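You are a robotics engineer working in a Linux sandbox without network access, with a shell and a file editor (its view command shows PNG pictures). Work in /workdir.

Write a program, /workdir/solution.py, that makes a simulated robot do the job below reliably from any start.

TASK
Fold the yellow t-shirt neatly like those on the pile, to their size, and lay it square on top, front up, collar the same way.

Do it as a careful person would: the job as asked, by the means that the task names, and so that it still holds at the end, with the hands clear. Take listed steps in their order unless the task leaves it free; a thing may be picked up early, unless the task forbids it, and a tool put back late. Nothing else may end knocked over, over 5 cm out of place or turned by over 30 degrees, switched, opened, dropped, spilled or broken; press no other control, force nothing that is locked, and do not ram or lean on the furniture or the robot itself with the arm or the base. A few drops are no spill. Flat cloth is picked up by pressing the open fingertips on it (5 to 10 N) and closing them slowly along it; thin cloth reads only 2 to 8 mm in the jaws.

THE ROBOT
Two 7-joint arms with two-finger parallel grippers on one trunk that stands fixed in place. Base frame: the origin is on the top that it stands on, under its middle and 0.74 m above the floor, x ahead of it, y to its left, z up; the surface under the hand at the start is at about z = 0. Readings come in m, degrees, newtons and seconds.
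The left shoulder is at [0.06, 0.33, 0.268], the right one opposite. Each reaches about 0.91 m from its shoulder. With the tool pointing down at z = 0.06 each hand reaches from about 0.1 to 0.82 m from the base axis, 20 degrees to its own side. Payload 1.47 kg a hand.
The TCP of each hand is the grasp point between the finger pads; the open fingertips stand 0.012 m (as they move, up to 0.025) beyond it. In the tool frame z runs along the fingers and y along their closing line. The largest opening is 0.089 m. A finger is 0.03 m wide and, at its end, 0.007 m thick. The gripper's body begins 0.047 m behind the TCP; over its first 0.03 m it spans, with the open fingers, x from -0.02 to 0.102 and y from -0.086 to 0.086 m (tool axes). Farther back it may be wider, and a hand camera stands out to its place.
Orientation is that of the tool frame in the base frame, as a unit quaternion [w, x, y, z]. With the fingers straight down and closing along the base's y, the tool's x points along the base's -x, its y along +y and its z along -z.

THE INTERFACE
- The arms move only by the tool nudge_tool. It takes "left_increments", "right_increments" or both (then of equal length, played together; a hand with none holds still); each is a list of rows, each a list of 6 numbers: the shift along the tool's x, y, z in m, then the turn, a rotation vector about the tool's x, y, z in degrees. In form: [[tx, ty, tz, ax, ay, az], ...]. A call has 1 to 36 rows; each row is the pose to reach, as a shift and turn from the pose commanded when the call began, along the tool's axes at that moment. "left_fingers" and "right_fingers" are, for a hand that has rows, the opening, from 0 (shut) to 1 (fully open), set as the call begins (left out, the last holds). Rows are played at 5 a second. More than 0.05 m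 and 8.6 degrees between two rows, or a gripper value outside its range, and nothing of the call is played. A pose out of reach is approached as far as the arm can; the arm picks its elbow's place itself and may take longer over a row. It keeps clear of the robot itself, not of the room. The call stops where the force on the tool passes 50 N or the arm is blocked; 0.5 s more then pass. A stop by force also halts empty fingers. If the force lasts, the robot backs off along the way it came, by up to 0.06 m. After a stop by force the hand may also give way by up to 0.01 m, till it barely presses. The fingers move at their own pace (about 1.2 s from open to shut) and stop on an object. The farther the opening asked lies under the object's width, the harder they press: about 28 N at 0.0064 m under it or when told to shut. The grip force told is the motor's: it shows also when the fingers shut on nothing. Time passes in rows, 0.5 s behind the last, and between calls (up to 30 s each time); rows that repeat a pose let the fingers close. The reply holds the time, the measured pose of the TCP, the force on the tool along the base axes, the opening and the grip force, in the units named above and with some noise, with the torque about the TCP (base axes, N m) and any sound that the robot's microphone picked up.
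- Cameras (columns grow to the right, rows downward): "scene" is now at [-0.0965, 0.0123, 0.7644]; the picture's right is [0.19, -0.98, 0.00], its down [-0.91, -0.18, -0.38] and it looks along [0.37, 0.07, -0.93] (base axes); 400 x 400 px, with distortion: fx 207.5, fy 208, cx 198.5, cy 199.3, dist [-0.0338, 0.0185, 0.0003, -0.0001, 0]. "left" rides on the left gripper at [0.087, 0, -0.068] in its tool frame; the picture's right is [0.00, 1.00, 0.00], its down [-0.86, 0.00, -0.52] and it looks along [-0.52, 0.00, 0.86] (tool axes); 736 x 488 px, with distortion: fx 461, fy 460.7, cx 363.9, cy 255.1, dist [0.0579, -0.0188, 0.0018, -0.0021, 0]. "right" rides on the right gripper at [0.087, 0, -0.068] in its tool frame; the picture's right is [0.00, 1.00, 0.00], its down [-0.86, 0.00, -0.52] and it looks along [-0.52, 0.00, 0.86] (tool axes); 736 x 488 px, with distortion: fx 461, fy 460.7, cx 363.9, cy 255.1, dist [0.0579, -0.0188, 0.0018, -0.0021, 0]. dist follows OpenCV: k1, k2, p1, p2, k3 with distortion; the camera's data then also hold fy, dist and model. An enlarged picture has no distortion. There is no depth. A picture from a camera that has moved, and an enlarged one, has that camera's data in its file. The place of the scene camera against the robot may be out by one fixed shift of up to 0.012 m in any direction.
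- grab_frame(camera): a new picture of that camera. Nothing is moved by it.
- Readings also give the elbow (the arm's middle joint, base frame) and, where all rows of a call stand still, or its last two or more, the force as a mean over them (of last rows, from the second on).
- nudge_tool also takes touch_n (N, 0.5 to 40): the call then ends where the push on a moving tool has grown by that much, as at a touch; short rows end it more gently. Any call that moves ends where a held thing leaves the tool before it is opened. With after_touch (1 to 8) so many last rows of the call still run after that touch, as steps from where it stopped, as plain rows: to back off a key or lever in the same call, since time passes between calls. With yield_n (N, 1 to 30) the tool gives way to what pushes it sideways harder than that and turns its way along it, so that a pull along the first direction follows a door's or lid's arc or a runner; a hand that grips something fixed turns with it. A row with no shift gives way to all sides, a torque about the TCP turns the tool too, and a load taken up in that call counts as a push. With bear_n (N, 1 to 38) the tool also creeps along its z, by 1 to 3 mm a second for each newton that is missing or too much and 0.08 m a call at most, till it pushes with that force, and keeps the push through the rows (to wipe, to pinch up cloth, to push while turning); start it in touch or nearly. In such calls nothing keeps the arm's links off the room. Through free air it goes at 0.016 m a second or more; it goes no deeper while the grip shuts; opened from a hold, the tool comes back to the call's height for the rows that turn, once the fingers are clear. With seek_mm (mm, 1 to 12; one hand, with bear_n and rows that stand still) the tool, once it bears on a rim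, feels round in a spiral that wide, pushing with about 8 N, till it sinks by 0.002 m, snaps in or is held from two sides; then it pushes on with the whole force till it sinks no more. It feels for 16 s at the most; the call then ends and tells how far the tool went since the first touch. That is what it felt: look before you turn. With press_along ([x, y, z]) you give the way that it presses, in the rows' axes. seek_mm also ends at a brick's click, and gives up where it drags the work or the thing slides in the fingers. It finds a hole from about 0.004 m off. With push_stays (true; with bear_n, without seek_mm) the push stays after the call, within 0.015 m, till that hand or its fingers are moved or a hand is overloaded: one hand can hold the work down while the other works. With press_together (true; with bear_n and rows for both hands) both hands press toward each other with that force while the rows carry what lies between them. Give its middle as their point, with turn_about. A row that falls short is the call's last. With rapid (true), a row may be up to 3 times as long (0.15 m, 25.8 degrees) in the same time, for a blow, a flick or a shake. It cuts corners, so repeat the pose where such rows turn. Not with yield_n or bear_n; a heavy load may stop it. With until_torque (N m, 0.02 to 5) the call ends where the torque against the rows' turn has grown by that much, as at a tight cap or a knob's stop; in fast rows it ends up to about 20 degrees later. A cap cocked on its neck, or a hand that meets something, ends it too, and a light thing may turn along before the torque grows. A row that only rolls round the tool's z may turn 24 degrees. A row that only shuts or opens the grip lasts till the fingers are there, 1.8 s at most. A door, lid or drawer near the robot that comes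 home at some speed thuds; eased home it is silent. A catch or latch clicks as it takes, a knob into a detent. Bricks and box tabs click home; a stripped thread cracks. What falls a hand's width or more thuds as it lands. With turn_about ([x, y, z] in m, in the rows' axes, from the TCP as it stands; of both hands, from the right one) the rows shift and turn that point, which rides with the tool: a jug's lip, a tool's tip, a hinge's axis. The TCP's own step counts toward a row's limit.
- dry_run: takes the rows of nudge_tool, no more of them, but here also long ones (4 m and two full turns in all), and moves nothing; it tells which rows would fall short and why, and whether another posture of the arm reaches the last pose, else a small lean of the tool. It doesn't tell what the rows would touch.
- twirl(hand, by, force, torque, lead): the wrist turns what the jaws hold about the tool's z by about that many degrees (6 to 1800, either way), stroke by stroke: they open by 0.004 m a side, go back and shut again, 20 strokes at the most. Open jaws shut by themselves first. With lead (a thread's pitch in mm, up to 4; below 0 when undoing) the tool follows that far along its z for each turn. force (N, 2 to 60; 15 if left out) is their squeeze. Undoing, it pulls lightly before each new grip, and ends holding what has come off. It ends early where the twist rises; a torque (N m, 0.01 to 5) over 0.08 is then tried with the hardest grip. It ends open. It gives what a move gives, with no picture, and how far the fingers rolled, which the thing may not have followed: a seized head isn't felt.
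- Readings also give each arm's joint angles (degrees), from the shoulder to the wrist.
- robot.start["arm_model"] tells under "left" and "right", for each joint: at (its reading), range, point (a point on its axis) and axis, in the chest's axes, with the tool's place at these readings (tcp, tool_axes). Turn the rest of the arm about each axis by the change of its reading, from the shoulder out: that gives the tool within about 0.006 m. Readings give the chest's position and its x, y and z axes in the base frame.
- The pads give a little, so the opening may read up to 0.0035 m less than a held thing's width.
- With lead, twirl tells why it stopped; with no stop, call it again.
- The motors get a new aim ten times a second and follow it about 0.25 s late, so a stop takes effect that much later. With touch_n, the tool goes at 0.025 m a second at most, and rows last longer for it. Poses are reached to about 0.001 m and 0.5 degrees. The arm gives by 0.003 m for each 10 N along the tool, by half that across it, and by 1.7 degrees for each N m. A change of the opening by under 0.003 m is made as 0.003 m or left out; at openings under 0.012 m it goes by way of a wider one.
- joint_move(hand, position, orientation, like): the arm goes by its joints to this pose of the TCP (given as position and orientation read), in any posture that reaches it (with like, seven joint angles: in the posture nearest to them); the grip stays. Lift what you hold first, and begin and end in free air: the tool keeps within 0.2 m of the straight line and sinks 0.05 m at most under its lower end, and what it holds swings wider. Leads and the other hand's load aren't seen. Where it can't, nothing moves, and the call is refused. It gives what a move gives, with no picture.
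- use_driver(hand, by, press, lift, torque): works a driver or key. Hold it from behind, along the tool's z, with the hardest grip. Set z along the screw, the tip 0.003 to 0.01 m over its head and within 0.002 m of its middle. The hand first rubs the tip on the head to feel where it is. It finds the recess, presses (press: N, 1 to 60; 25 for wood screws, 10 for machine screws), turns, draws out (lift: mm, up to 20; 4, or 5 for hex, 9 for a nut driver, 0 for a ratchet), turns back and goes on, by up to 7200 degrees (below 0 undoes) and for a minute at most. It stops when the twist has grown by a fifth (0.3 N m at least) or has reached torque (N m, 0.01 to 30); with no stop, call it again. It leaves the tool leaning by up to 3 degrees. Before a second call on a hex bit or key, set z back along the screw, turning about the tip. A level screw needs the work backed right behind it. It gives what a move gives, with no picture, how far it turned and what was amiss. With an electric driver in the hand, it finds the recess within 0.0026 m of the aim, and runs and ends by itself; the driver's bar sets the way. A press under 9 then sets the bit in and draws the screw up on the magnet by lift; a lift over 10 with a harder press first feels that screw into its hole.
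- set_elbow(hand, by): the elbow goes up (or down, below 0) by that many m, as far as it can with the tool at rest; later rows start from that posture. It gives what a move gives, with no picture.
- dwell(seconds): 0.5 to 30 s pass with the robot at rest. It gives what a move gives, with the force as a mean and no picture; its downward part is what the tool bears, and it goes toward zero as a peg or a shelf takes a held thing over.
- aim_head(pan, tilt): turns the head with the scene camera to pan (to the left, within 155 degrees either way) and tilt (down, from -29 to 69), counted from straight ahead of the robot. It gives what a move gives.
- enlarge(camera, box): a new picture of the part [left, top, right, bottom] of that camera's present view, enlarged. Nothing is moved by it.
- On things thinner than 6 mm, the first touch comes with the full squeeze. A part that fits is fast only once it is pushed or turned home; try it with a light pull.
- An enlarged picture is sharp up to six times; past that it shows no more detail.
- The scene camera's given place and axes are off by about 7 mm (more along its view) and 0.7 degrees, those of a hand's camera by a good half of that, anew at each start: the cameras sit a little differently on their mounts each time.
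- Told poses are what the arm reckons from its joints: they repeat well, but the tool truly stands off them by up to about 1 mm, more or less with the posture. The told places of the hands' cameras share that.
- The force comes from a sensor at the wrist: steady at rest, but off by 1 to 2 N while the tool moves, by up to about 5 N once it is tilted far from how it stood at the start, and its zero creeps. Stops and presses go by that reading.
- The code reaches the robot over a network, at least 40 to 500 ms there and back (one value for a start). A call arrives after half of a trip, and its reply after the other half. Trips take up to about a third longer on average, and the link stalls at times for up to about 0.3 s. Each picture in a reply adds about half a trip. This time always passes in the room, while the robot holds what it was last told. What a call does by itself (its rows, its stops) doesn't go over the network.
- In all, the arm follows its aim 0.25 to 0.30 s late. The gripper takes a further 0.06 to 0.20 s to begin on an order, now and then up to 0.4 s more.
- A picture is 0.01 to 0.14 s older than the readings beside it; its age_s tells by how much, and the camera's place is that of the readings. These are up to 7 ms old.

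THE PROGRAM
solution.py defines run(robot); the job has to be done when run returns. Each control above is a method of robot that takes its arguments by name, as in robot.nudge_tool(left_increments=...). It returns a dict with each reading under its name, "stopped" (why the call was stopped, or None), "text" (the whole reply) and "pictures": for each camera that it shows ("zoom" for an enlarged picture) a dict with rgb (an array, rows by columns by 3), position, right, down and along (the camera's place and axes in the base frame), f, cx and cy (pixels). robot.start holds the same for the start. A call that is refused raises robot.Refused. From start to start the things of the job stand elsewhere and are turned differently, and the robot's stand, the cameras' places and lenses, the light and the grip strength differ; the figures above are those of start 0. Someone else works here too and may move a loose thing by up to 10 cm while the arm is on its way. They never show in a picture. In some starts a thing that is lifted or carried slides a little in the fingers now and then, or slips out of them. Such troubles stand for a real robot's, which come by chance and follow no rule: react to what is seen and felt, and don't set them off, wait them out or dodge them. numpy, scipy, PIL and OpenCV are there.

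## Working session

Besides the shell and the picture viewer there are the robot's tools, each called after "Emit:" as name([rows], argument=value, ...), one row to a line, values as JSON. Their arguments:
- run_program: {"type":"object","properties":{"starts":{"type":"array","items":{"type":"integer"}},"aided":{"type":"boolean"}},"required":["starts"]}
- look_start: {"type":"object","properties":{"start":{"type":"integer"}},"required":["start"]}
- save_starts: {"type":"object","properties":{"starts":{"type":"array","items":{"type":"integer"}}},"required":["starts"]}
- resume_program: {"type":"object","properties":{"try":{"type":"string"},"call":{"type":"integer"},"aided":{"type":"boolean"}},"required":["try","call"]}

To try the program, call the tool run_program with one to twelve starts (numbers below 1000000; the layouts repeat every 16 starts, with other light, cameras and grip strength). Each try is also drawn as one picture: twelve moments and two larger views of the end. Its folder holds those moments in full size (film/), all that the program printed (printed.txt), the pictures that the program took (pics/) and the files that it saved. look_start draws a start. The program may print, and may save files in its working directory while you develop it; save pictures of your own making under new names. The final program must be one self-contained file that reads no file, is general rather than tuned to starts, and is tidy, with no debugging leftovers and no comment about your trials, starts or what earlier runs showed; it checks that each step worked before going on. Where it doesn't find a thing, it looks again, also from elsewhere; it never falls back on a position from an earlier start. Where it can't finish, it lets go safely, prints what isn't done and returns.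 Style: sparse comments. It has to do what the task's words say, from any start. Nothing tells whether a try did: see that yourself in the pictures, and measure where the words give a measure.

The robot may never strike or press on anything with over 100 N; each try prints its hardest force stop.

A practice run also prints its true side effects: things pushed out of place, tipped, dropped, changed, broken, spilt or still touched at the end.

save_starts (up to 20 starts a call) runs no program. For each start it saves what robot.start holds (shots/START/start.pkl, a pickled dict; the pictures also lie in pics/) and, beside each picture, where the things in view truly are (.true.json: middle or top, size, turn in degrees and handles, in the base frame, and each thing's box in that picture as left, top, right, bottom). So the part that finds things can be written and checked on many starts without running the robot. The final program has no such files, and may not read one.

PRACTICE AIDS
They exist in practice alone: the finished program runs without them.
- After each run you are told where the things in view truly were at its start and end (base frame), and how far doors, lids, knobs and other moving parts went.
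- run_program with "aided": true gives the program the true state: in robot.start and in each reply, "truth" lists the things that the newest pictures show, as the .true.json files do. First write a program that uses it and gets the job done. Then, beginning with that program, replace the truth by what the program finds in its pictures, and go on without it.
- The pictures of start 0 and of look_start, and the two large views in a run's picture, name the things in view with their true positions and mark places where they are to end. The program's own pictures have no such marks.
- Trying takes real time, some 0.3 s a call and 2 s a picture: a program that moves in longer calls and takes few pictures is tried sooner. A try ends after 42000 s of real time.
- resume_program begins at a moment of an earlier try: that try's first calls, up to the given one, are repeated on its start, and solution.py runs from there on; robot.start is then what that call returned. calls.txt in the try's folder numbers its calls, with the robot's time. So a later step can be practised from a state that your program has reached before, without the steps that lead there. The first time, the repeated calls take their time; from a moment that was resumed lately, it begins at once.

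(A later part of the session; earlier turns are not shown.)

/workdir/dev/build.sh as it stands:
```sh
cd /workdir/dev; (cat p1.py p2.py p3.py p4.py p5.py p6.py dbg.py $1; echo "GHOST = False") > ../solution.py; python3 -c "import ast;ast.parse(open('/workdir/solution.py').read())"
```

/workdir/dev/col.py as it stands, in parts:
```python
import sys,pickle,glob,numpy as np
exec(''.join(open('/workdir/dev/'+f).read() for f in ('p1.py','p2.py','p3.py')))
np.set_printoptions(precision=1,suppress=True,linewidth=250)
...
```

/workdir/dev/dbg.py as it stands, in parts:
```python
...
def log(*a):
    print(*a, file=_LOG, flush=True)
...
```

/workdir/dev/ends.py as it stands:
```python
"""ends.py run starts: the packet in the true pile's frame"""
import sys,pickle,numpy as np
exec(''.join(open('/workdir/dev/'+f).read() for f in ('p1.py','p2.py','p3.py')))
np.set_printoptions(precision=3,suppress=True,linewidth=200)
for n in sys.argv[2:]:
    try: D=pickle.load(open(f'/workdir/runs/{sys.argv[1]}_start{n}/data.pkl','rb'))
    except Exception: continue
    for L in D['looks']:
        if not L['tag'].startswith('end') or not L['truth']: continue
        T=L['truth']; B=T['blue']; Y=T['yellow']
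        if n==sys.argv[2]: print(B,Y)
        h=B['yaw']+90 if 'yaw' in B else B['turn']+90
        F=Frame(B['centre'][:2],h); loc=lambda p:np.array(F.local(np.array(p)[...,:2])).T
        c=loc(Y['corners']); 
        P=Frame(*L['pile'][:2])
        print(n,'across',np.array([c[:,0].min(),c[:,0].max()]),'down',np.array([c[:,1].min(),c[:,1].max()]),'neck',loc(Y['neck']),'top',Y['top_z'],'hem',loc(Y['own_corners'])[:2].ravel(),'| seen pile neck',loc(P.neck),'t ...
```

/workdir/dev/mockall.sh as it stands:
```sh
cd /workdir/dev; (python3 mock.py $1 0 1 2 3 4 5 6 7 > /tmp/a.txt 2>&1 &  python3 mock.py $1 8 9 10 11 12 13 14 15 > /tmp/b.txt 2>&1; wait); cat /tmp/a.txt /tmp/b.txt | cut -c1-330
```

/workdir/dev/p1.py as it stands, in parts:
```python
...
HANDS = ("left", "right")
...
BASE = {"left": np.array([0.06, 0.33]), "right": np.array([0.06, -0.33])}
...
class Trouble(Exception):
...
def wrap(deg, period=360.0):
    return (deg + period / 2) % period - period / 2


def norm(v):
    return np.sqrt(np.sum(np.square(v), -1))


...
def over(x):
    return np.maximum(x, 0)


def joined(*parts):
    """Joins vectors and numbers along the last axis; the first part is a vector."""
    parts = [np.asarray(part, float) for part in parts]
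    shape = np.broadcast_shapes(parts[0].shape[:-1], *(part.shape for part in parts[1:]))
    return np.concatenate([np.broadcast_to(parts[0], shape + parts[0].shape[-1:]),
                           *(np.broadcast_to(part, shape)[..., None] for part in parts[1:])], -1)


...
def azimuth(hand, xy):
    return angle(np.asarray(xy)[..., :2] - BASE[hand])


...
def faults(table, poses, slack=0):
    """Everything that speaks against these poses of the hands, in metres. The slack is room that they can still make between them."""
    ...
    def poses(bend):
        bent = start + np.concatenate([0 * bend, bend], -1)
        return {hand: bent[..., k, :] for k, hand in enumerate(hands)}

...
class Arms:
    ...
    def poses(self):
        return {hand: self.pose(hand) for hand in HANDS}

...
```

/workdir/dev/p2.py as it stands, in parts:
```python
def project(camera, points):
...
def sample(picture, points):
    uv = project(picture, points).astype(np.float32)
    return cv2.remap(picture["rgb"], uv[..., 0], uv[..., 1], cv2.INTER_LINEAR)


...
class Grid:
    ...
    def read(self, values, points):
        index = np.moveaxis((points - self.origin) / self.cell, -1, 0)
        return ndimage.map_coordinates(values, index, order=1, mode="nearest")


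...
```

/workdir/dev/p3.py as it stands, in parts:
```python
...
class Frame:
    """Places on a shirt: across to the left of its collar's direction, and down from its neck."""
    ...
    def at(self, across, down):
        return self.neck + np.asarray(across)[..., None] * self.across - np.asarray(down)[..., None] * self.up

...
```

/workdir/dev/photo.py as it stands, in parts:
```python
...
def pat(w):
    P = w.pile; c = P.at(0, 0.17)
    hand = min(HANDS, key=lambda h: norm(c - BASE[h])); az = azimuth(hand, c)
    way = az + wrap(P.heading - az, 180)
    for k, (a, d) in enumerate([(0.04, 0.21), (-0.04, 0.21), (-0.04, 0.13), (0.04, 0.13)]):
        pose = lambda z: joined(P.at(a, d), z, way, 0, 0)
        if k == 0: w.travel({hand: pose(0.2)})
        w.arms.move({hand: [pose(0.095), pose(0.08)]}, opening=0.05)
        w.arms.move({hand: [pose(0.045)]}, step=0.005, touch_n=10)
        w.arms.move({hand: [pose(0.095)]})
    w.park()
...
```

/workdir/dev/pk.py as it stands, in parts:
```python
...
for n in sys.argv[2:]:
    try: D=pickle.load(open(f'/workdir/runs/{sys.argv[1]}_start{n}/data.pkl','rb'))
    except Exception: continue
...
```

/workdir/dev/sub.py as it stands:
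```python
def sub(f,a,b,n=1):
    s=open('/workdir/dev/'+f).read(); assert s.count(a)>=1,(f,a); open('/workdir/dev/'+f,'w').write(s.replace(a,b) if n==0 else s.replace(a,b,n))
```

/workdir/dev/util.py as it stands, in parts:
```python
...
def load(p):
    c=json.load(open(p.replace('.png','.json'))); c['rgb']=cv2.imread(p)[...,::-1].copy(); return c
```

```bash
cd /workdir/dev; python3 - <<'EOF'
from sub import sub
sub('photo.py',"    hand = min(HANDS, key=lambda h: norm(c - BASE[h])); az = azimuth(hand, c)\n","""    def bad(h):
        way = azimuth(h, c) + wrap(P.heading - azimuth(h, c), 180)
        return sum(faults(w.table, {**w.arms.poses(), h: joined(P.at(a, d), z, way, 0, 0)}).sum() + over(0.27 - norm(P.at(a, d) - BASE[h])) for a in (-0.04, 0.04) for d in (0.13, 0.21) for z in (0.06, 0.2))
    hand = min(HANDS, key=bad); az = azimuth(hand, c)
    if bad(hand) > 0.01: return log("NO PAT")
""")
EOF
cat e11.py photo.py > e12.py; bash mockall.sh e12.py > /tmp/mock.txt; grep -c "folded on the pile" /tmp/mock.txt; grep  "sim \|FAULTS\|Error" /tmp/mock.txt | cut -c1-100; grep -l "NO PAT" /tmp/mock?*.txt; bash build.sh e12.py
```

```text
16
0 sim 164 cpu 41
1 sim 174 cpu 31
      FAULTS [0.    0.    0.    0.    0.    0.013 0.    0.    0.   ] {'l': [0.18, 0.38, 0.26, 76.0, 
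2 sim 175 cpu 27
      FAULTS [0.    0.    0.    0.    0.    0.009 0.    0.    0.   ] {'l': [0.2, 0.39, 0.26, 74.0, -
3 sim 193 cpu 31
4 sim 173 cpu 24
5 sim 175 cpu 23
6 sim 167 cpu 31
7 sim 169 cpu 28
8 sim 192 cpu 32
9 sim 203 cpu 31
10 sim 177 cpu 23
      FAULTS [0.    0.016 0.    0.    0.    0.    0.    0.    0.   ] {'l': [0.15, 0.29, 0.26, 109.0,
11 sim 181 cpu 24
      FAULTS [0.    0.    0.    0.    0.    0.    0.    0.    0.013] {'l': [0.41, 0.36, 0.26, 90.74,
12 sim 180 cpu 34
      FAULTS [0.    0.    0.    0.    0.    0.    0.022 0.    0.   ] {'l': [0.39, 0.04, 0.28, -180.0
      FAULTS [0.    0.017 0.    0.    0.    0.    0.    0.    0.   ] {'l': [0.15, 0.34, 0.26, 96.17,
13 sim 193 cpu 24
14 sim 202 cpu 29
      FAULTS [0.026 0.    0.    0.    0.    0.    0.    0.    0.   ] {'l': [0.57, -0.4, 0.02, -70.0,
15 sim 191 cpu 37
/tmp/mock0.txt
/tmp/mock1.txt
/tmp/mock10.txt
/tmp/mock11.txt
/tmp/mock12.txt
/tmp/mock2.txt
/tmp/mock4.txt
/tmp/mock5.txt
/tmp/mock6.txt
/tmp/mock7.txt
```

Emit:
run_program(starts=[48,51,52,53,61,86,71,59,60,62,79,56], aided=true)

```text
start 48: the program ran to its end; ended at 293 s after 143 calls; force stops 0; side effects: none; picture: runs/017_start48/film.png
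truly, at the start (base frame, m): yellow t-shirt middle [0.257, 0.192, 0.031], its own corners (two of the hem, then the upper outer ends) [[0.228, 0.175, 0.008], [0.254, 0.173, 0.001], [0.329, 0.116, 0.001], [0.214, 0.286, 0.002]], the middle of its top edge [0.298, 0.216, 0.002], 21% lying open; folded blue t-shirt middle [0.219, -0.158, 0.031], turned -90.0 degrees; folded green t-shirt middle [0.229, -0.155, 0.01], turned -92.0 degrees
truly, at the end (base frame, m): yellow t-shirt middle [0.197, -0.158, 0.057], its own corners (two of the hem, then the upper outer ends) [[0.263, -0.137, 0.051], [0.249, -0.204, 0.047], [0.242, -0.15, 0.05], [0.261, -0.195, 0.054]], the middle of its top edge [0.321, -0.141, 0.043], 30% lying open; folded green t-shirt middle [0.229, -0.155, 0.01], turned -92.0 degrees
The shirt lies folded on the pile.

start 51: the program ran to its end; ended at 320 s after 163 calls; force stops 0; side effects: none; picture: runs/017_start51/film.png
truly, at the start (base frame, m): yellow t-shirt middle [0.288, -0.124, 0.031], its own corners (two of the hem, then the upper outer ends) [[0.322, -0.119, 0.008], [0.298, -0.108, 0.001], [0.247, -0.029, 0.001], [0.297, -0.228, 0.002]], the middle of its top edge [0.242, -0.133, 0.002], 22% lying open; folded blue t-shirt middle [0.342, 0.227, 0.031], turned 113.0 degrees; folded green t-shirt middle [0.334, 0.22, 0.01], turned 111.0 degrees
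truly, at the end (base frame, m): yellow t-shirt middle [0.353, 0.238, 0.054], its own corners (two of the hem, then the upper outer ends) [[0.309, 0.161, 0.046], [0.278, 0.245, 0.05], [0.303, 0.164, 0.057], [0.317, 0.225, 0.046]], the middle of its top edge [0.24, 0.191, 0.043], 29% lying open; folded blue t-shirt middle [0.342, 0.227, 0.031], turned 113.0 degrees; folded green t-shirt middle [0.334, 0.22, 0.01], turned 111.0 degrees
The shirt lies folded on the pile.

start 52: the program ran to its end; ended at 260 s after 160 calls; force stops 0; side effects: none; picture: runs/017_start52/film.png
truly, at the start (base frame, m): yellow t-shirt middle [0.245, -0.019, 0.031], its own corners (two of the hem, then the upper outer ends) [[0.275, -0.003, 0.008], [0.249, 0.0, 0.001], [0.176, 0.059, 0.001], [0.285, -0.114, 0.002]], the middle of its top edge [0.204, -0.041, 0.002], 21% lying open; folded blue t-shirt middle [0.313, 0.312, 0.031], turned 93.0 degrees; folded green t-shirt middle [0.302, 0.307, 0.01], turned 90.0 degrees
truly, at the end (base frame, m): yellow t-shirt middle [0.327, 0.315, 0.056], its own corners (two of the hem, then the upper outer ends) [[0.247, 0.271, 0.052], [0.259, 0.331, 0.052], [0.258, 0.26, 0.058], [0.273, 0.32, 0.053]], the middle of its top edge [0.203, 0.304, 0.043], 29% lying open; folded blue t-shirt middle [0.313, 0.312, 0.031], turned 93.0 degrees; folded green t-shirt middle [0.302, 0.307, 0.01], turned 90.0 degrees
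The shirt lies folded on the pile.

start 53: the program ran to its end; ended at 281 s after 157 calls; force stops 0; side effects: none; picture: runs/017_start53/film.png
truly, at the start (base frame, m): yellow t-shirt middle [0.357, 0.057, 0.031], its own corners (two of the hem, then the upper outer ends) [[0.39, 0.064, 0.008], [0.366, 0.074, 0.001], [0.31, 0.149, 0.001], [0.373, -0.046, 0.002]], the middle of its top edge [0.312, 0.045, 0.002], 21% lying open; folded blue t-shirt middle [0.325, 0.365, 0.031], turned 119.0 degrees; folded green t-shirt middle [0.319, 0.36, 0.01], turned 117.0 degrees
truly, at the end (base frame, m): yellow t-shirt middle [0.334, 0.372, 0.057], its own corners (two of the hem, then the upper outer ends) [[0.295, 0.299, 0.047], [0.284, 0.372, 0.056], [0.276, 0.303, 0.047], [0.289, 0.391, 0.064]], the middle of its top edge [0.239, 0.293, 0.043], 29% lying open; folded blue t-shirt middle [0.325, 0.365, 0.031], turned 119.0 degrees; folded green t-shirt middle [0.319, 0.36, 0.01], turned 117.0 degrees
The shirt lies folded on the pile.

start 61: the program ran to its end; ended at 321 s after 172 calls; force stops 0; side effects: none; picture: runs/017_start61/film.png
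truly, at the start (base frame, m): yellow t-shirt middle [0.208, 0.156, 0.031], its own corners (two of the hem, then the upper outer ends) [[0.18, 0.137, 0.008], [0.207, 0.137, 0.001], [0.286, 0.086, 0.001], [0.158, 0.246, 0.002]], the middle of its top edge [0.247, 0.183, 0.002], 22% lying open; folded blue t-shirt middle [0.261, -0.158, 0.031], turned -90.0 degrees; folded green t-shirt middle [0.271, -0.155, 0.01], turned -92.0 degrees
truly, at the end (base frame, m): yellow t-shirt middle [0.238, -0.16, 0.054], its own corners (two of the hem, then the upper outer ends) [[0.306, -0.123, 0.051], [0.3, -0.182, 0.046], [0.286, -0.127, 0.046], [0.291, -0.219, 0.064]], the middle of its top edge [0.362, -0.156, 0.043], 29% lying open; folded blue t-shirt middle [0.261, -0.158, 0.031], turned -90.0 degrees; folded green t-shirt middle [0.271, -0.155, 0.01], turned -92.0 degrees
The shirt lies folded on the pile.

start 86: the program ran to its end; ended at 248 s after 133 calls; force stops 0; side effects: none; picture: runs/017_start86/film.png
truly, at the start (base frame, m): yellow t-shirt middle [0.294, -0.147, 0.031], its own corners (two of the hem, then the upper outer ends) [[0.282, -0.179, 0.008], [0.304, -0.163, 0.001], [0.397, -0.156, 0.001], [0.199, -0.104, 0.002]], the middle of its top edge [0.308, -0.102, 0.002], 21% lying open; folded blue t-shirt middle [0.412, -0.389, 0.031], turned -59.0 degrees; folded green t-shirt middle [0.419, -0.382, 0.01], turned -62.0 degrees
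truly, at the end (base frame, m): yellow t-shirt middle [0.399, -0.404, 0.057], its own corners (two of the hem, then the upper outer ends) [[0.432, -0.336, 0.061], [0.488, -0.4, 0.046], [0.447, -0.34, 0.048], [0.432, -0.384, 0.047]], the middle of its top edge [0.5, -0.344, 0.043], 29% lying open; folded blue t-shirt middle [0.412, -0.389, 0.031], turned -59.0 degrees; folded green t-shirt middle [0.419, -0.382, 0.01], turned -62.0 degrees
The shirt lies folded on the pile.

start 71: the program ran to its end; ended at 233 s after 131 calls; force stops 0; side effects: none; picture: runs/017_start71/film.png
truly, at the start (base frame, m): yellow t-shirt middle [0.196, -0.092, 0.031], its own corners (two of the hem, then the upper outer ends) [[0.176, -0.12, 0.008], [0.201, -0.11, 0.001], [0.293, -0.129, 0.001], [0.116, -0.026, 0.002]], the middle of its top edge [0.222, -0.053, 0.002], 21% lying open; folded blue t-shirt middle [0.377, -0.327, 0.031], turned -27.0 degrees; folded green t-shirt middle [0.376, -0.313, 0.01], turned -29.0 degrees
truly, at the end (base frame, m): yellow t-shirt middle [0.371, -0.341, 0.055], its own corners (two of the hem, then the upper outer ends) [[0.311, -0.239, 0.051], [0.44, -0.29, 0.045], [0.394, -0.276, 0.048], [0.431, -0.296, 0.061]], the middle of its top edge [0.407, -0.229, 0.043], 30% lying open; folded blue t-shirt middle [0.377, -0.327, 0.031], turned -27.0 degrees; folded green t-shirt middle [0.376, -0.313, 0.01], turned -29.0 degrees
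Not done: the shirt lies on the pile, but not neatly

start 59: the program ran to its end; ended at 340 s after 167 calls; force stops 0; side effects: none; picture: runs/017_start59/film.png
truly, at the start (base frame, m): yellow t-shirt middle [0.306, -0.014, 0.031], its own corners (two of the hem, then the upper outer ends) [[0.339, -0.012, 0.008], [0.316, 0.002, 0.001], [0.272, 0.084, 0.001], [0.306, -0.118, 0.002]], the middle of its top edge [0.259, -0.019, 0.002], 22% lying open; folded blue t-shirt middle [0.301, 0.326, 0.031], turned 92.0 degrees; folded green t-shirt middle [0.291, 0.321, 0.01], turned 90.0 degrees
truly, at the end (base frame, m): yellow t-shirt middle [0.313, 0.33, 0.057], its own corners (two of the hem, then the upper outer ends) [[0.243, 0.278, 0.043], [0.243, 0.353, 0.045], [0.236, 0.304, 0.047], [0.255, 0.327, 0.043]], the middle of its top edge [0.189, 0.32, 0.043], 29% lying open; folded blue t-shirt middle [0.301, 0.326, 0.031], turned 92.0 degrees; folded green t-shirt middle [0.291, 0.321, 0.01], turned 90.0 degrees
Not done: the shirt lies on the pile, but not neatly

start 60: the program ran to its end; ended at 339 s after 170 calls; force stops 0; side effects: none; picture: runs/017_start60/film.png
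truly, at the start (base frame, m): yellow t-shirt middle [0.267, -0.053, 0.031], its own corners (two of the hem, then the upper outer ends) [[0.299, -0.04, 0.008], [0.273, -0.034, 0.001], [0.206, 0.032, 0.001], [0.297, -0.152, 0.002]], the middle of its top edge [0.224, -0.071, 0.002], 21% lying open
truly, at the end (base frame, m): yellow t-shirt middle [0.294, 0.281, 0.057], its own corners (two of the hem, then the upper outer ends) [[0.234, 0.236, 0.045], [0.205, 0.344, 0.053], [0.234, 0.244, 0.064], [0.231, 0.298, 0.052]], the middle of its top edge [0.174, 0.291, 0.043], 29% lying open; folded blue t-shirt middle [0.281, 0.277, 0.031], turned 92.0 degrees; folded green t-shirt middle [0.271, 0.272, 0.01], turned 90.0 degrees
The shirt lies folded on the pile.

start 62: the program ran to its end; ended at 306 s after 168 calls; force stops 0; side effects: none; picture: runs/017_start62/film.png
truly, at the start (base frame, m): yellow t-shirt middle [0.288, -0.153, 0.031], its own corners (two of the hem, then the upper outer ends) [[0.32, -0.143, 0.008], [0.295, -0.136, 0.001], [0.233, -0.065, 0.001], [0.312, -0.254, 0.002]], the middle of its top edge [0.244, -0.169, 0.002], 21% lying open; folded blue t-shirt middle [0.273, 0.079, 0.031], turned 113.0 degrees; folded green t-shirt middle [0.266, 0.071, 0.01], turned 110.0 degrees
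truly, at the end (base frame, m): yellow t-shirt middle [0.291, 0.083, 0.053], its own corners (two of the hem, then the upper outer ends) [[0.256, 0.001, 0.048], [0.209, 0.118, 0.053], [0.236, 0.027, 0.058], [0.254, 0.061, 0.048]], the middle of its top edge [0.178, 0.035, 0.043], 31% lying open; folded blue t-shirt middle [0.274, 0.079, 0.031], turned 113.0 degrees; folded green t-shirt middle [0.266, 0.071, 0.01], turned 110.0 degrees
The shirt lies folded on the pile.

start 79: the program ran to its end; ended at 336 s after 163 calls; force stops 0; side effects: none; picture: runs/017_start79/film.png
truly, at the start (base frame, m): yellow t-shirt middle [0.291, 0.259, 0.031], its own corners (two of the hem, then the upper outer ends) [[0.258, 0.25, 0.008], [0.283, 0.242, 0.001], [0.343, 0.17, 0.001], [0.27, 0.361, 0.002]], the middle of its top edge [0.336, 0.274, 0.002], 22% lying open; folded blue t-shirt middle [0.264, -0.048, 0.031], turned -74.0 degrees; folded green t-shirt middle [0.274, -0.036, 0.01], turned -77.0 degrees
truly, at the end (base frame, m): yellow t-shirt middle [0.244, -0.058, 0.052], its own corners (two of the hem, then the upper outer ends) [[0.29, 0.031, 0.045], [0.319, -0.051, 0.048], [0.294, -0.008, 0.046], [0.313, -0.088, 0.061]], the middle of its top edge [0.359, -0.027, 0.043], 30% lying open; folded blue t-shirt middle [0.264, -0.048, 0.031], turned -74.0 degrees; folded green t-shirt middle [0.274, -0.036, 0.01], turned -77.0 degrees
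The shirt lies folded on the pile.

start 56: the program ran to its end; ended at 305 s after 162 calls; force stops 0; side effects: none; picture: runs/017_start56/film.png
truly, at the start (base frame, m): yellow t-shirt middle [0.304, -0.205, 0.031], its own corners (two of the hem, then the upper outer ends) [[0.338, -0.199, 0.008], [0.313, -0.188, 0.001], [0.26, -0.111, 0.001], [0.316, -0.308, 0.002]], the middle of its top edge [0.259, -0.216, 0.002], 21% lying open; folded blue t-shirt middle [0.335, 0.12, 0.031], turned 58.0 degrees; folded green t-shirt middle [0.327, 0.118, 0.01], turned 55.0 degrees
truly, at the end (base frame, m): yellow t-shirt middle [0.348, 0.112, 0.053], its own corners (two of the hem, then the upper outer ends) [[0.251, 0.093, 0.049], [0.313, 0.205, 0.048], [0.275, 0.108, 0.062], [0.321, 0.158, 0.047]], the middle of its top edge [0.248, 0.176, 0.043], 30% lying open; folded blue t-shirt middle [0.336, 0.12, 0.031], turned 58.0 degrees; folded green t-shirt middle [0.327, 0.118, 0.01], turned 55.0 degrees
The shirt lies folded on the pile.
```

```bash
cd /workdir; grep -H "FLAWS pa\|TROUBLE\|MOVED\|FAULTS\|SHORT" runs/017_*/log.txt | cut -c10-160; sed -i "s/T=L\['truth'\]; B=T\['blue'\]/T=L['truth']; B=T.get('blue') or [l['truth']['blue'] for l in D['looks'] if 'blue' in l['truth']][-1]/; s/if n==sys.argv\[2\]: print(B,Y)/pass/" dev/ends.py; python3 dev/ends.py 017 48 51 52 53 61 86 71 59 60 62 79 56 | cut -c1-140; python3 dev/rect.py 017 "48,51,52,53,61,86,71,59,60,62,79,56:end" -w 400 -c 5
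```

```text
start48/log.txt:   SHORT left [-0.     0.003 -0.004 -0.085 -0.374  0.08 ] left joints allow a turn about the tool's z of: [130.0, -230.0] | right joint
start48/log.txt:FLAWS packet [0.374 0.427 0.003 0.507 0.018]
start48/log.txt:FLAWS patted [0.374 0.427 0.003 0.507 0.044]
start51/log.txt:   SHORT left [ 0.    -0.001 -0.006  0.098  0.069  0.317] left joints allow a turn about the tool's z of: [230.0, -130.0] | right joint
start51/log.txt:   SHORT left [ 0.001  0.    -0.006 -0.083 -0.665  0.133] left joints allow a turn about the tool's z of: [280.0, -70.0] | right joints
start51/log.txt:FLAWS packet [0.56  0.212 0.54  0.586 0.082]
start51/log.txt:FLAWS patted [0.489 0.218 0.505 0.36  0.184]
start52/log.txt:FLAWS packet [0.498 0.664 0.224 0.504 0.18 ]
start52/log.txt:FLAWS patted [0.462 0.737 0.283 0.491 0.133]
start53/log.txt:FLAWS packet [0.48  0.219 0.535 0.551 0.436]
start53/log.txt:FLAWS patted [0.48  0.238 0.544 0.55  0.47 ]
start56/log.txt:   SHORT left [ 0.002 -0.003 -0.005  0.53  -0.199  0.819] left joints allow a turn about the tool's z of: [220.0, -140.0] | right joint
start56/log.txt:   SHORT left [0.005 0.004 0.    0.131 1.233 0.036] left joints allow a turn about the tool's z of: [210.0, -240.0] | right joints allo
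start56/log.txt:   SHORT left [ 0.001  0.    -0.007 -0.428 -0.248  0.273] left joints allow a turn about the tool's z of: [260.0, -110.0] | right joint
start56/log.txt:FLAWS packet [0.378 0.646 0.394 0.255 0.233]
start56/log.txt:FLAWS patted [0.45  0.578 0.348 0.194 0.21 ]
start59/log.txt:   FAULTS [0.    0.    0.    0.    0.008 0.    0.    0.    0.   ] {'l': [0.5, -0.2, 0.16, -80.08, 4.07, -5.92]}
start59/log.txt:   FAULTS [0.    0.    0.    0.    0.008 0.    0.    0.    0.   ] {'l': [0.42, 0.25, 0.3, -80.08, 0.63, -0.91]}
start59/log.txt:   FAULTS [0.    0.    0.    0.    0.001 0.002 0.    0.    0.012] {'l': [0.31, 0.39, 0.13, 93.01, -3.52, -12.21], 'r': [0.32, 0.27, 0.1
start59/log.txt:FLAWS packet [2.508 0.317 0.406 0.5   0.052]
start59/log.txt:FLAWS patted [0.543 0.308 0.355 0.498 0.073]
start60/log.txt:   FAULTS [0.    0.    0.    0.    0.018 0.    0.019 0.    0.   ] {'l': [0.46, -0.0, 0.34, -180.0, 0.0, 0.0], 'r': [0.33, -0.32, 0.34, 
start60/log.txt:   SHORT left [ 0.001 -0.001 -0.005 -0.156  0.08   0.56 ] left joints allow a turn about the tool's z of: [240.0, -120.0] | right joint
start60/log.txt:   FAULTS [0.    0.    0.    0.    0.014 0.    0.    0.    0.   ] {'l': [0.46, -0.24, 0.16, -79.91, 3.37, -7.76]}
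start60/log.txt:   FAULTS [0.    0.    0.    0.    0.003 0.    0.    0.    0.008] {'r': [0.3, -0.13, 0.24, 52.52, 1.77, 3.36]}
start60/log.txt:   FAULTS [0.    0.018 0.    0.    0.    0.001 0.    0.    0.02 ] {'l': [0.32, 0.34, 0.1, 96.04, -4.77, -10.57], 'r': [0.32, 0.22, 0.1,
start60/log.txt:FLAWS packet [0.573 0.493 0.367 0.346 0.184]
start60/log.txt:FLAWS patted [0.573 0.49  0.354 0.36  0.199]
start61/log.txt:   SHORT left [ 0.001  0.001 -0.006  0.198 -0.718  0.481] left joints allow a turn about the tool's z of: [130.0, -230.0] | right joint
start61/log.txt:   SHORT right [ 0.003 -0.001 -0.004 -0.468 -0.325 -0.323] left joints allow a turn about the tool's z of: [130.0, -230.0] | right join
start61/log.txt:   SHORT left [ 0.004 -0.002  0.004 -0.081  0.847 -0.083] left joints allow a turn about the tool's z of: [80.0, -290.0] | right joints
start61/log.txt:   SHORT right [-0.005  0.002 -0.001  0.41  -0.999  0.437] left joints allow a turn about the tool's z of: [80.0, -290.0] | right joint
start61/log.txt:FLAWS packet [0.352 0.246 0.126 0.197 0.252]
start61/log.txt:FLAWS patted [0.317 0.199 0.139 0.564 0.07 ]
start62/log.txt:   SHORT right [-0.001 -0.003 -0.004 -0.162 -0.08   0.405] left joints allow a turn about the tool's z of: [140.0, -230.0] | right join
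start62/log.txt:   SHORT left [-0.     0.    -0.006  0.307 -0.377  0.12 ] left joints allow a turn about the tool's z of: [230.0, -130.0] | right joint
start62/log.txt:   FAULTS [0.023 0.    0.    0.    0.    0.    0.    0.    0.   ] {'l': [0.57, -0.4, 0.02, -70.21, 32.61, -48.39], 'r': [0.35, -0.48, 0
start62/log.txt:   SHORT left [ 0.     0.001 -0.008 -0.122 -0.017  0.287] left joints allow a turn about the tool's z of: [290.0, -90.0] | right joints
start62/log.txt:FLAWS packet [0.356 0.225 0.504 0.445 0.114]
start62/log.txt:FLAWS patted [0.392 0.223 0.494 0.385 0.188]
start71/log.txt:   FAULTS [0.    0.    0.    0.    0.    0.    0.    0.038 0.   ] {'l': [0.32, -0.03, 0.35, -180.0, 0.0, 0.0], 'r': [0.43, -0.5, 0.32, 
start71/log.txt:   SHORT left [-0.    -0.001 -0.006 -0.428 -0.475  0.028] left joints allow a turn about the tool's z of: [170.0, -200.0] | right joint
start71/log.txt:   FAULTS [0.    0.    0.    0.    0.    0.    0.    0.    0.017] {'l': [0.39, -0.16, 0.31, -42.06, 7.94, -7.91], 'r': [0.48, -0.24, 0.
start71/log.txt:   SHORT left [-0.001  0.001 -0.005  0.164 -0.147  0.15 ] left joints allow a turn about the tool's z of: [240.0, -140.0] | right joint
start71/log.txt:FLAWS packet [1.104 0.44  0.13  0.385 0.584]
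start71/log.txt:FLAWS patted [1.104 0.43  0.138 0.381 0.621]
start79/log.txt:   SHORT right [-0.002  0.001 -0.005 -0.282 -0.236 -0.559] left joints allow a turn about the tool's z of: [120.0, -230.0] | right join
start79/log.txt:   FAULTS [0.    0.    0.    0.    0.    0.    0.    0.    0.013] {'l': [0.25, 0.01, 0.16, 100.42, 8.89, -9.55], 'r': [0.29, -0.11, 0.1
start79/log.txt:FLAWS packet [0.457 0.493 0.169 0.459 0.049]
start79/log.txt:FLAWS patted [0.493 0.389 0.205 0.629 0.047]
start86/log.txt:   SHORT left [-0.002  0.    -0.005 -0.205 -0.282  0.286] left joints allow a turn about the tool's z of: [180.0, -180.0] | right joint
start86/log.txt:   SHORT right [-0.    -0.002 -0.006  0.143 -0.379  0.12 ] left joints allow a turn about the tool's z of: [180.0, -180.0] | right join
start86/log.txt:   FAULTS [0.002 0.    0.    0.    0.    0.    0.    0.    0.009] {'l': [0.43, -0.31, 0.2, -56.16, 1.84, -13.6], 'r': [0.49, -0.42, 0.2
start86/log.txt:FLAWS packet [0.674 0.217 0.124 0.35  0.249]
start86/log.txt:FLAWS patted [0.674 0.217 0.124 0.35  0.253]
48 across [-0.092  0.094] down [-0.1   0.12] neck [ 0.017 -0.102] top 0.08 hem [ 0.021 -0.044 -0.046 -0.03 ] | seen pile neck [ 0.001 -0.111
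48 across [-0.092  0.094] down [-0.1   0.12] neck [ 0.017 -0.102] top 0.08 hem [ 0.021 -0.044 -0.046 -0.03 ] | seen pile neck [ 0.001 -0.111
51 across [-0.087  0.081] down [-0.109  0.11 ] neck [-0.006 -0.109] top 0.078 hem [ 0.047 -0.055 -0.039 -0.052] | seen pile neck [ 0.001 -0.
51 across [-0.087  0.082] down [-0.104  0.117] neck [-0.007 -0.108] top 0.074 hem [ 0.048 -0.056 -0.042 -0.052] | seen pile neck [ 0.    -0.
52 across [-0.097  0.088] down [-0.104  0.111] neck [ 0.002 -0.11 ] top 0.077 hem [ 0.037 -0.068 -0.022 -0.053] | seen pile neck [ 0.001 -0.
52 across [-0.097  0.088] down [-0.104  0.111] neck [ 0.002 -0.11 ] top 0.077 hem [ 0.037 -0.068 -0.022 -0.053] | seen pile neck [ 0.001 -0.
53 across [-0.096  0.077] down [-0.123  0.113] neck [ 0.021 -0.11 ] top 0.08 hem [ 0.043 -0.058 -0.026 -0.032] | seen pile neck [ 0.003 -0.1
53 across [-0.096  0.077] down [-0.123  0.113] neck [ 0.021 -0.11 ] top 0.08 hem [ 0.043 -0.058 -0.026 -0.032] | seen pile neck [ 0.003 -0.1
61 across [-0.09   0.091] down [-0.093  0.116] neck [ 0.003 -0.1  ] top 0.079 hem [ 0.036 -0.043 -0.024 -0.038] | seen pile neck [ 0.003 -0.
61 across [-0.093  0.09 ] down [-0.092  0.122] neck [ 0.002 -0.101] top 0.073 hem [ 0.035 -0.045 -0.024 -0.039] | seen pile neck [ 0.003 -0.
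86 across [-0.115  0.076] down [-0.091  0.12 ] neck [-0.007 -0.099] top 0.082 hem [ 0.035 -0.044 -0.049 -0.059] | seen pile neck [-0.002 -0.
86 across [-0.115  0.076] down [-0.091  0.12 ] neck [-0.007 -0.099] top 0.082 hem [ 0.035 -0.044 -0.049 -0.059] | seen pile neck [-0.002 -0.
71 across [-0.091  0.104] down [-0.098  0.107] neck [ 0.018 -0.101] top 0.078 hem [ 0.099 -0.048 -0.039 -0.062] | seen pile neck [-0.001 -0.
71 across [-0.091  0.104] down [-0.098  0.107] neck [ 0.018 -0.101] top 0.078 hem [ 0.099 -0.048 -0.039 -0.062] | seen pile neck [-0.001 -0.
59 across [-0.104  0.072] down [-0.122  0.107] neck [ 0.002 -0.112] top 0.084 hem [ 0.046 -0.06  -0.029 -0.057] | seen pile neck [ 0.002 -0.
59 across [-0.104  0.072] down [-0.122  0.107] neck [ 0.002 -0.112] top 0.084 hem [ 0.046 -0.06  -0.029 -0.057] | seen pile neck [ 0.002 -0.
60 across [-0.105  0.08 ] down [-0.1    0.109] neck [-0.018 -0.106] top 0.083 hem [ 0.039 -0.048 -0.07  -0.074] | seen pile neck [ 0.001 -0.
60 across [-0.105  0.08 ] down [-0.1    0.109] neck [-0.018 -0.106] top 0.083 hem [ 0.039 -0.048 -0.07  -0.074] | seen pile neck [ 0.001 -0.
62 across [-0.094  0.092] down [-0.114  0.112] neck [ 0.004 -0.105] top 0.079 hem [ 0.065 -0.046 -0.059 -0.041] | seen pile neck [ 0.001 -0.
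62 across [-0.095  0.093] down [-0.115  0.121] neck [ 0.003 -0.106] top 0.076 hem [ 0.065 -0.047 -0.061 -0.045] | seen pile neck [ 0.001 -0.
79 across [-0.104  0.078] down [-0.094  0.119] neck [-0.007 -0.098] top 0.078 hem [ 0.068 -0.046 -0.018 -0.051] | seen pile neck [-0.    -0.
79 across [-0.104  0.079] down [-0.093  0.126] neck [-0.006 -0.097] top 0.07 hem [ 0.069 -0.047 -0.018 -0.052] | seen pile neck [-0.    -0.1
56 across [-0.089  0.098] down [-0.105  0.114] neck [-0.002 -0.104] top 0.078 hem [ 0.066 -0.056 -0.06  -0.063] | seen pile neck [ 0.001 -0.
56 across [-0.089  0.1  ] down [-0.104  0.116] neck [-0.001 -0.104] top 0.073 hem [ 0.068 -0.058 -0.06  -0.065] | seen pile neck [ 0.001 -0.
```

View /tmp/m.png

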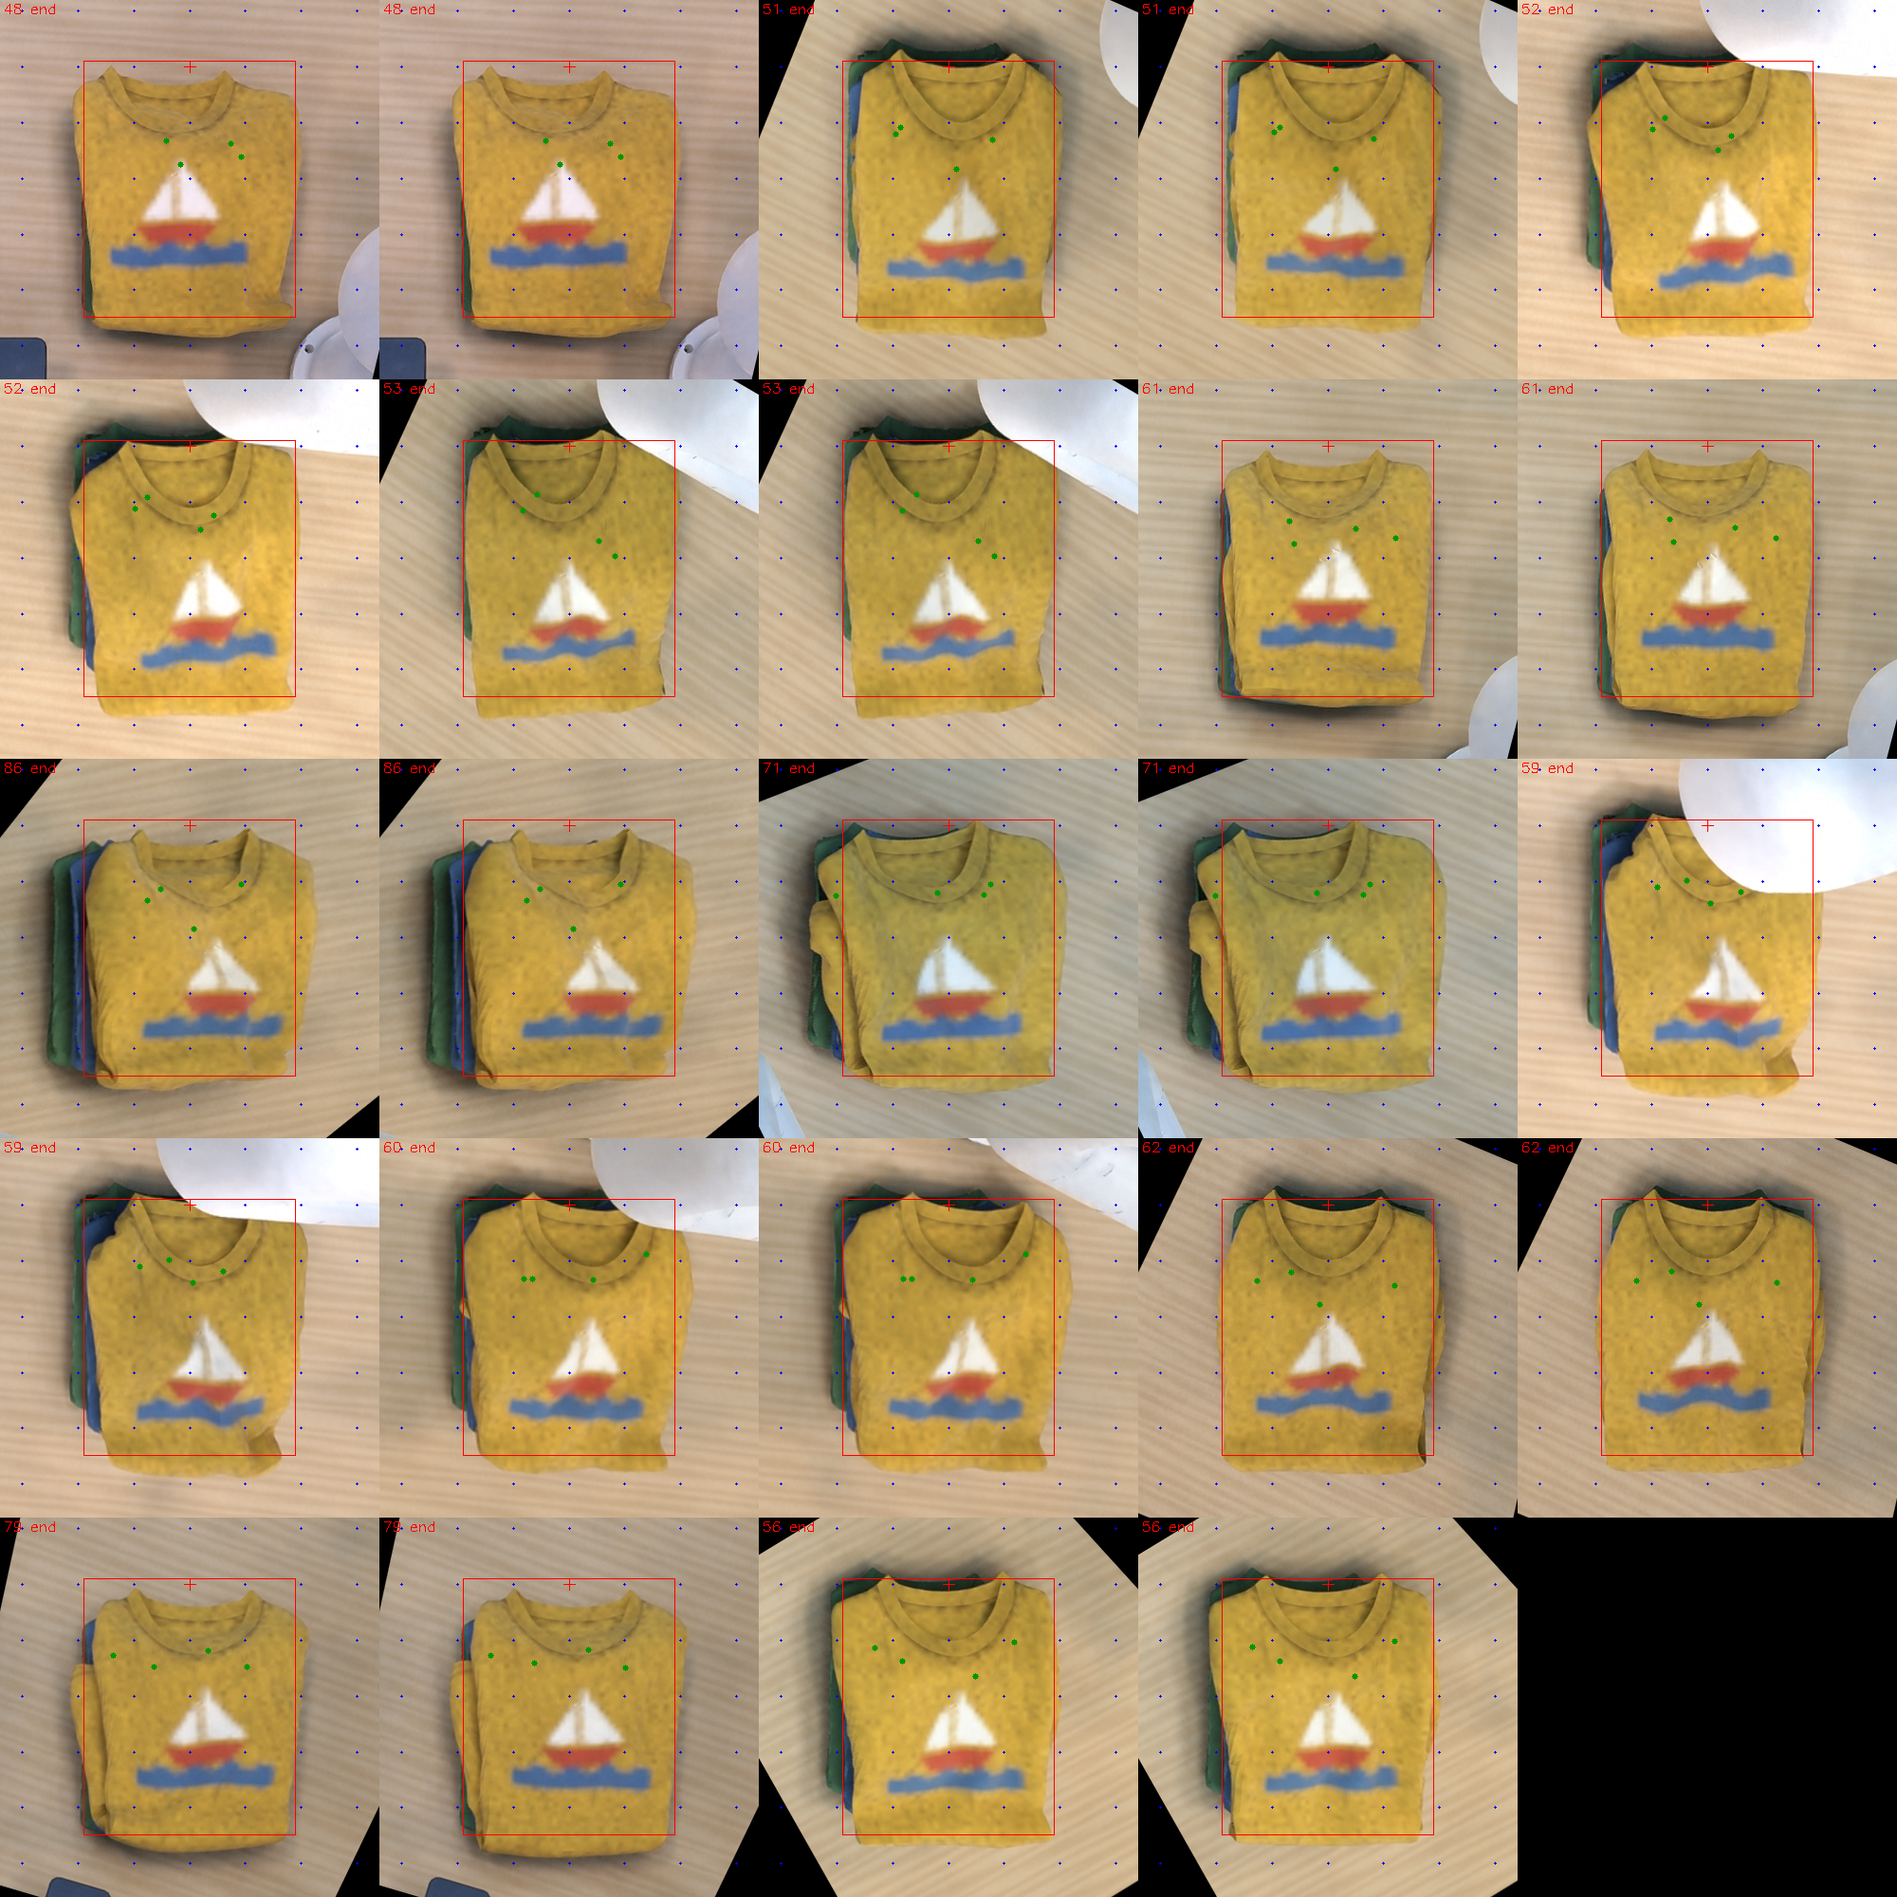

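```bash
cd /workdir; cat > dev/pho.py <<'EOF'
"""pho.py run starts tags [cols]: hand-camera photos; top views are rectified"""
import sys,pickle,cv2,numpy as np
exec(''.join(open('/workdir/dev/'+f).read() for f in ('p1.py','p2.py','p3.py')))
ims=[]; cols=int(sys.argv[4]) if len(sys.argv)>4 else 4; S=420
for n in sys.argv[2].split(','):
    D=pickle.load(open(f'/workdir/runs/{sys.argv[1]}_start{n}/data.pkl','rb'))
    B=[l['truth']['blue'] for l in D['looks'] if l['truth'] and 'blue' in l['truth']]
    for L in D['looks']:
        if not any(L['tag']=='photo '+t for t in sys.argv[3].split(',')): continue
        F=Frame(*L['pile'][:2])
        if B: F=Frame(B[-1]['centre'][:2],B[-1]['yaw']+90); F=Frame(F.at(0,-0.1145),F.heading)
        if L['tag'].endswith('top'):
            half=0.15; c=0.1145; t=np.linspace(-half,half,S); U,V=np.meshgrid(-t,t+c)
            im=sample(L['picture'],joined(F.at(U,V),0.054)).copy()
            px=lambda u,v:(int((half-u)/2/half*S),int((v-c+half)/2/half*S))
            cv2.rectangle(im,px(0.0945,0),px(-0.0945,0.229),(255,0,0),1)
        else:
            uv=project(L['picture'],joined(F.at(0,0.1145),0.05)); x,y=uv.astype(int); pad=np.pad(L['picture']['rgb'],((300,300),(300,300),(0,0)))
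            im=cv2.resize(pad[y+130:y+470,x+50:x+550],(600,408))
        cv2.putText(im,f"{n} {L['tag'][6:]}",(3,14),0,0.5,(255,0,0),1); ims.append(im)
ims+=[0*ims[0]]*(-len(ims)%cols)
cv2.imwrite('/tmp/m.png',np.vstack([np.hstack(ims[i:i+cols]) for i in range(0,len(ims),cols)])[...,::-1])
EOF
python3 dev/pho.py 017 48,51,52,53,61,86,71,59,60,62,79,56 "b top"; cp /tmp/m.png /tmp/t.png; python3 dev/pho.py 017 51,61,79,56,62 "a 90,b 90,a 180" 3
```

```text
(no output)
```

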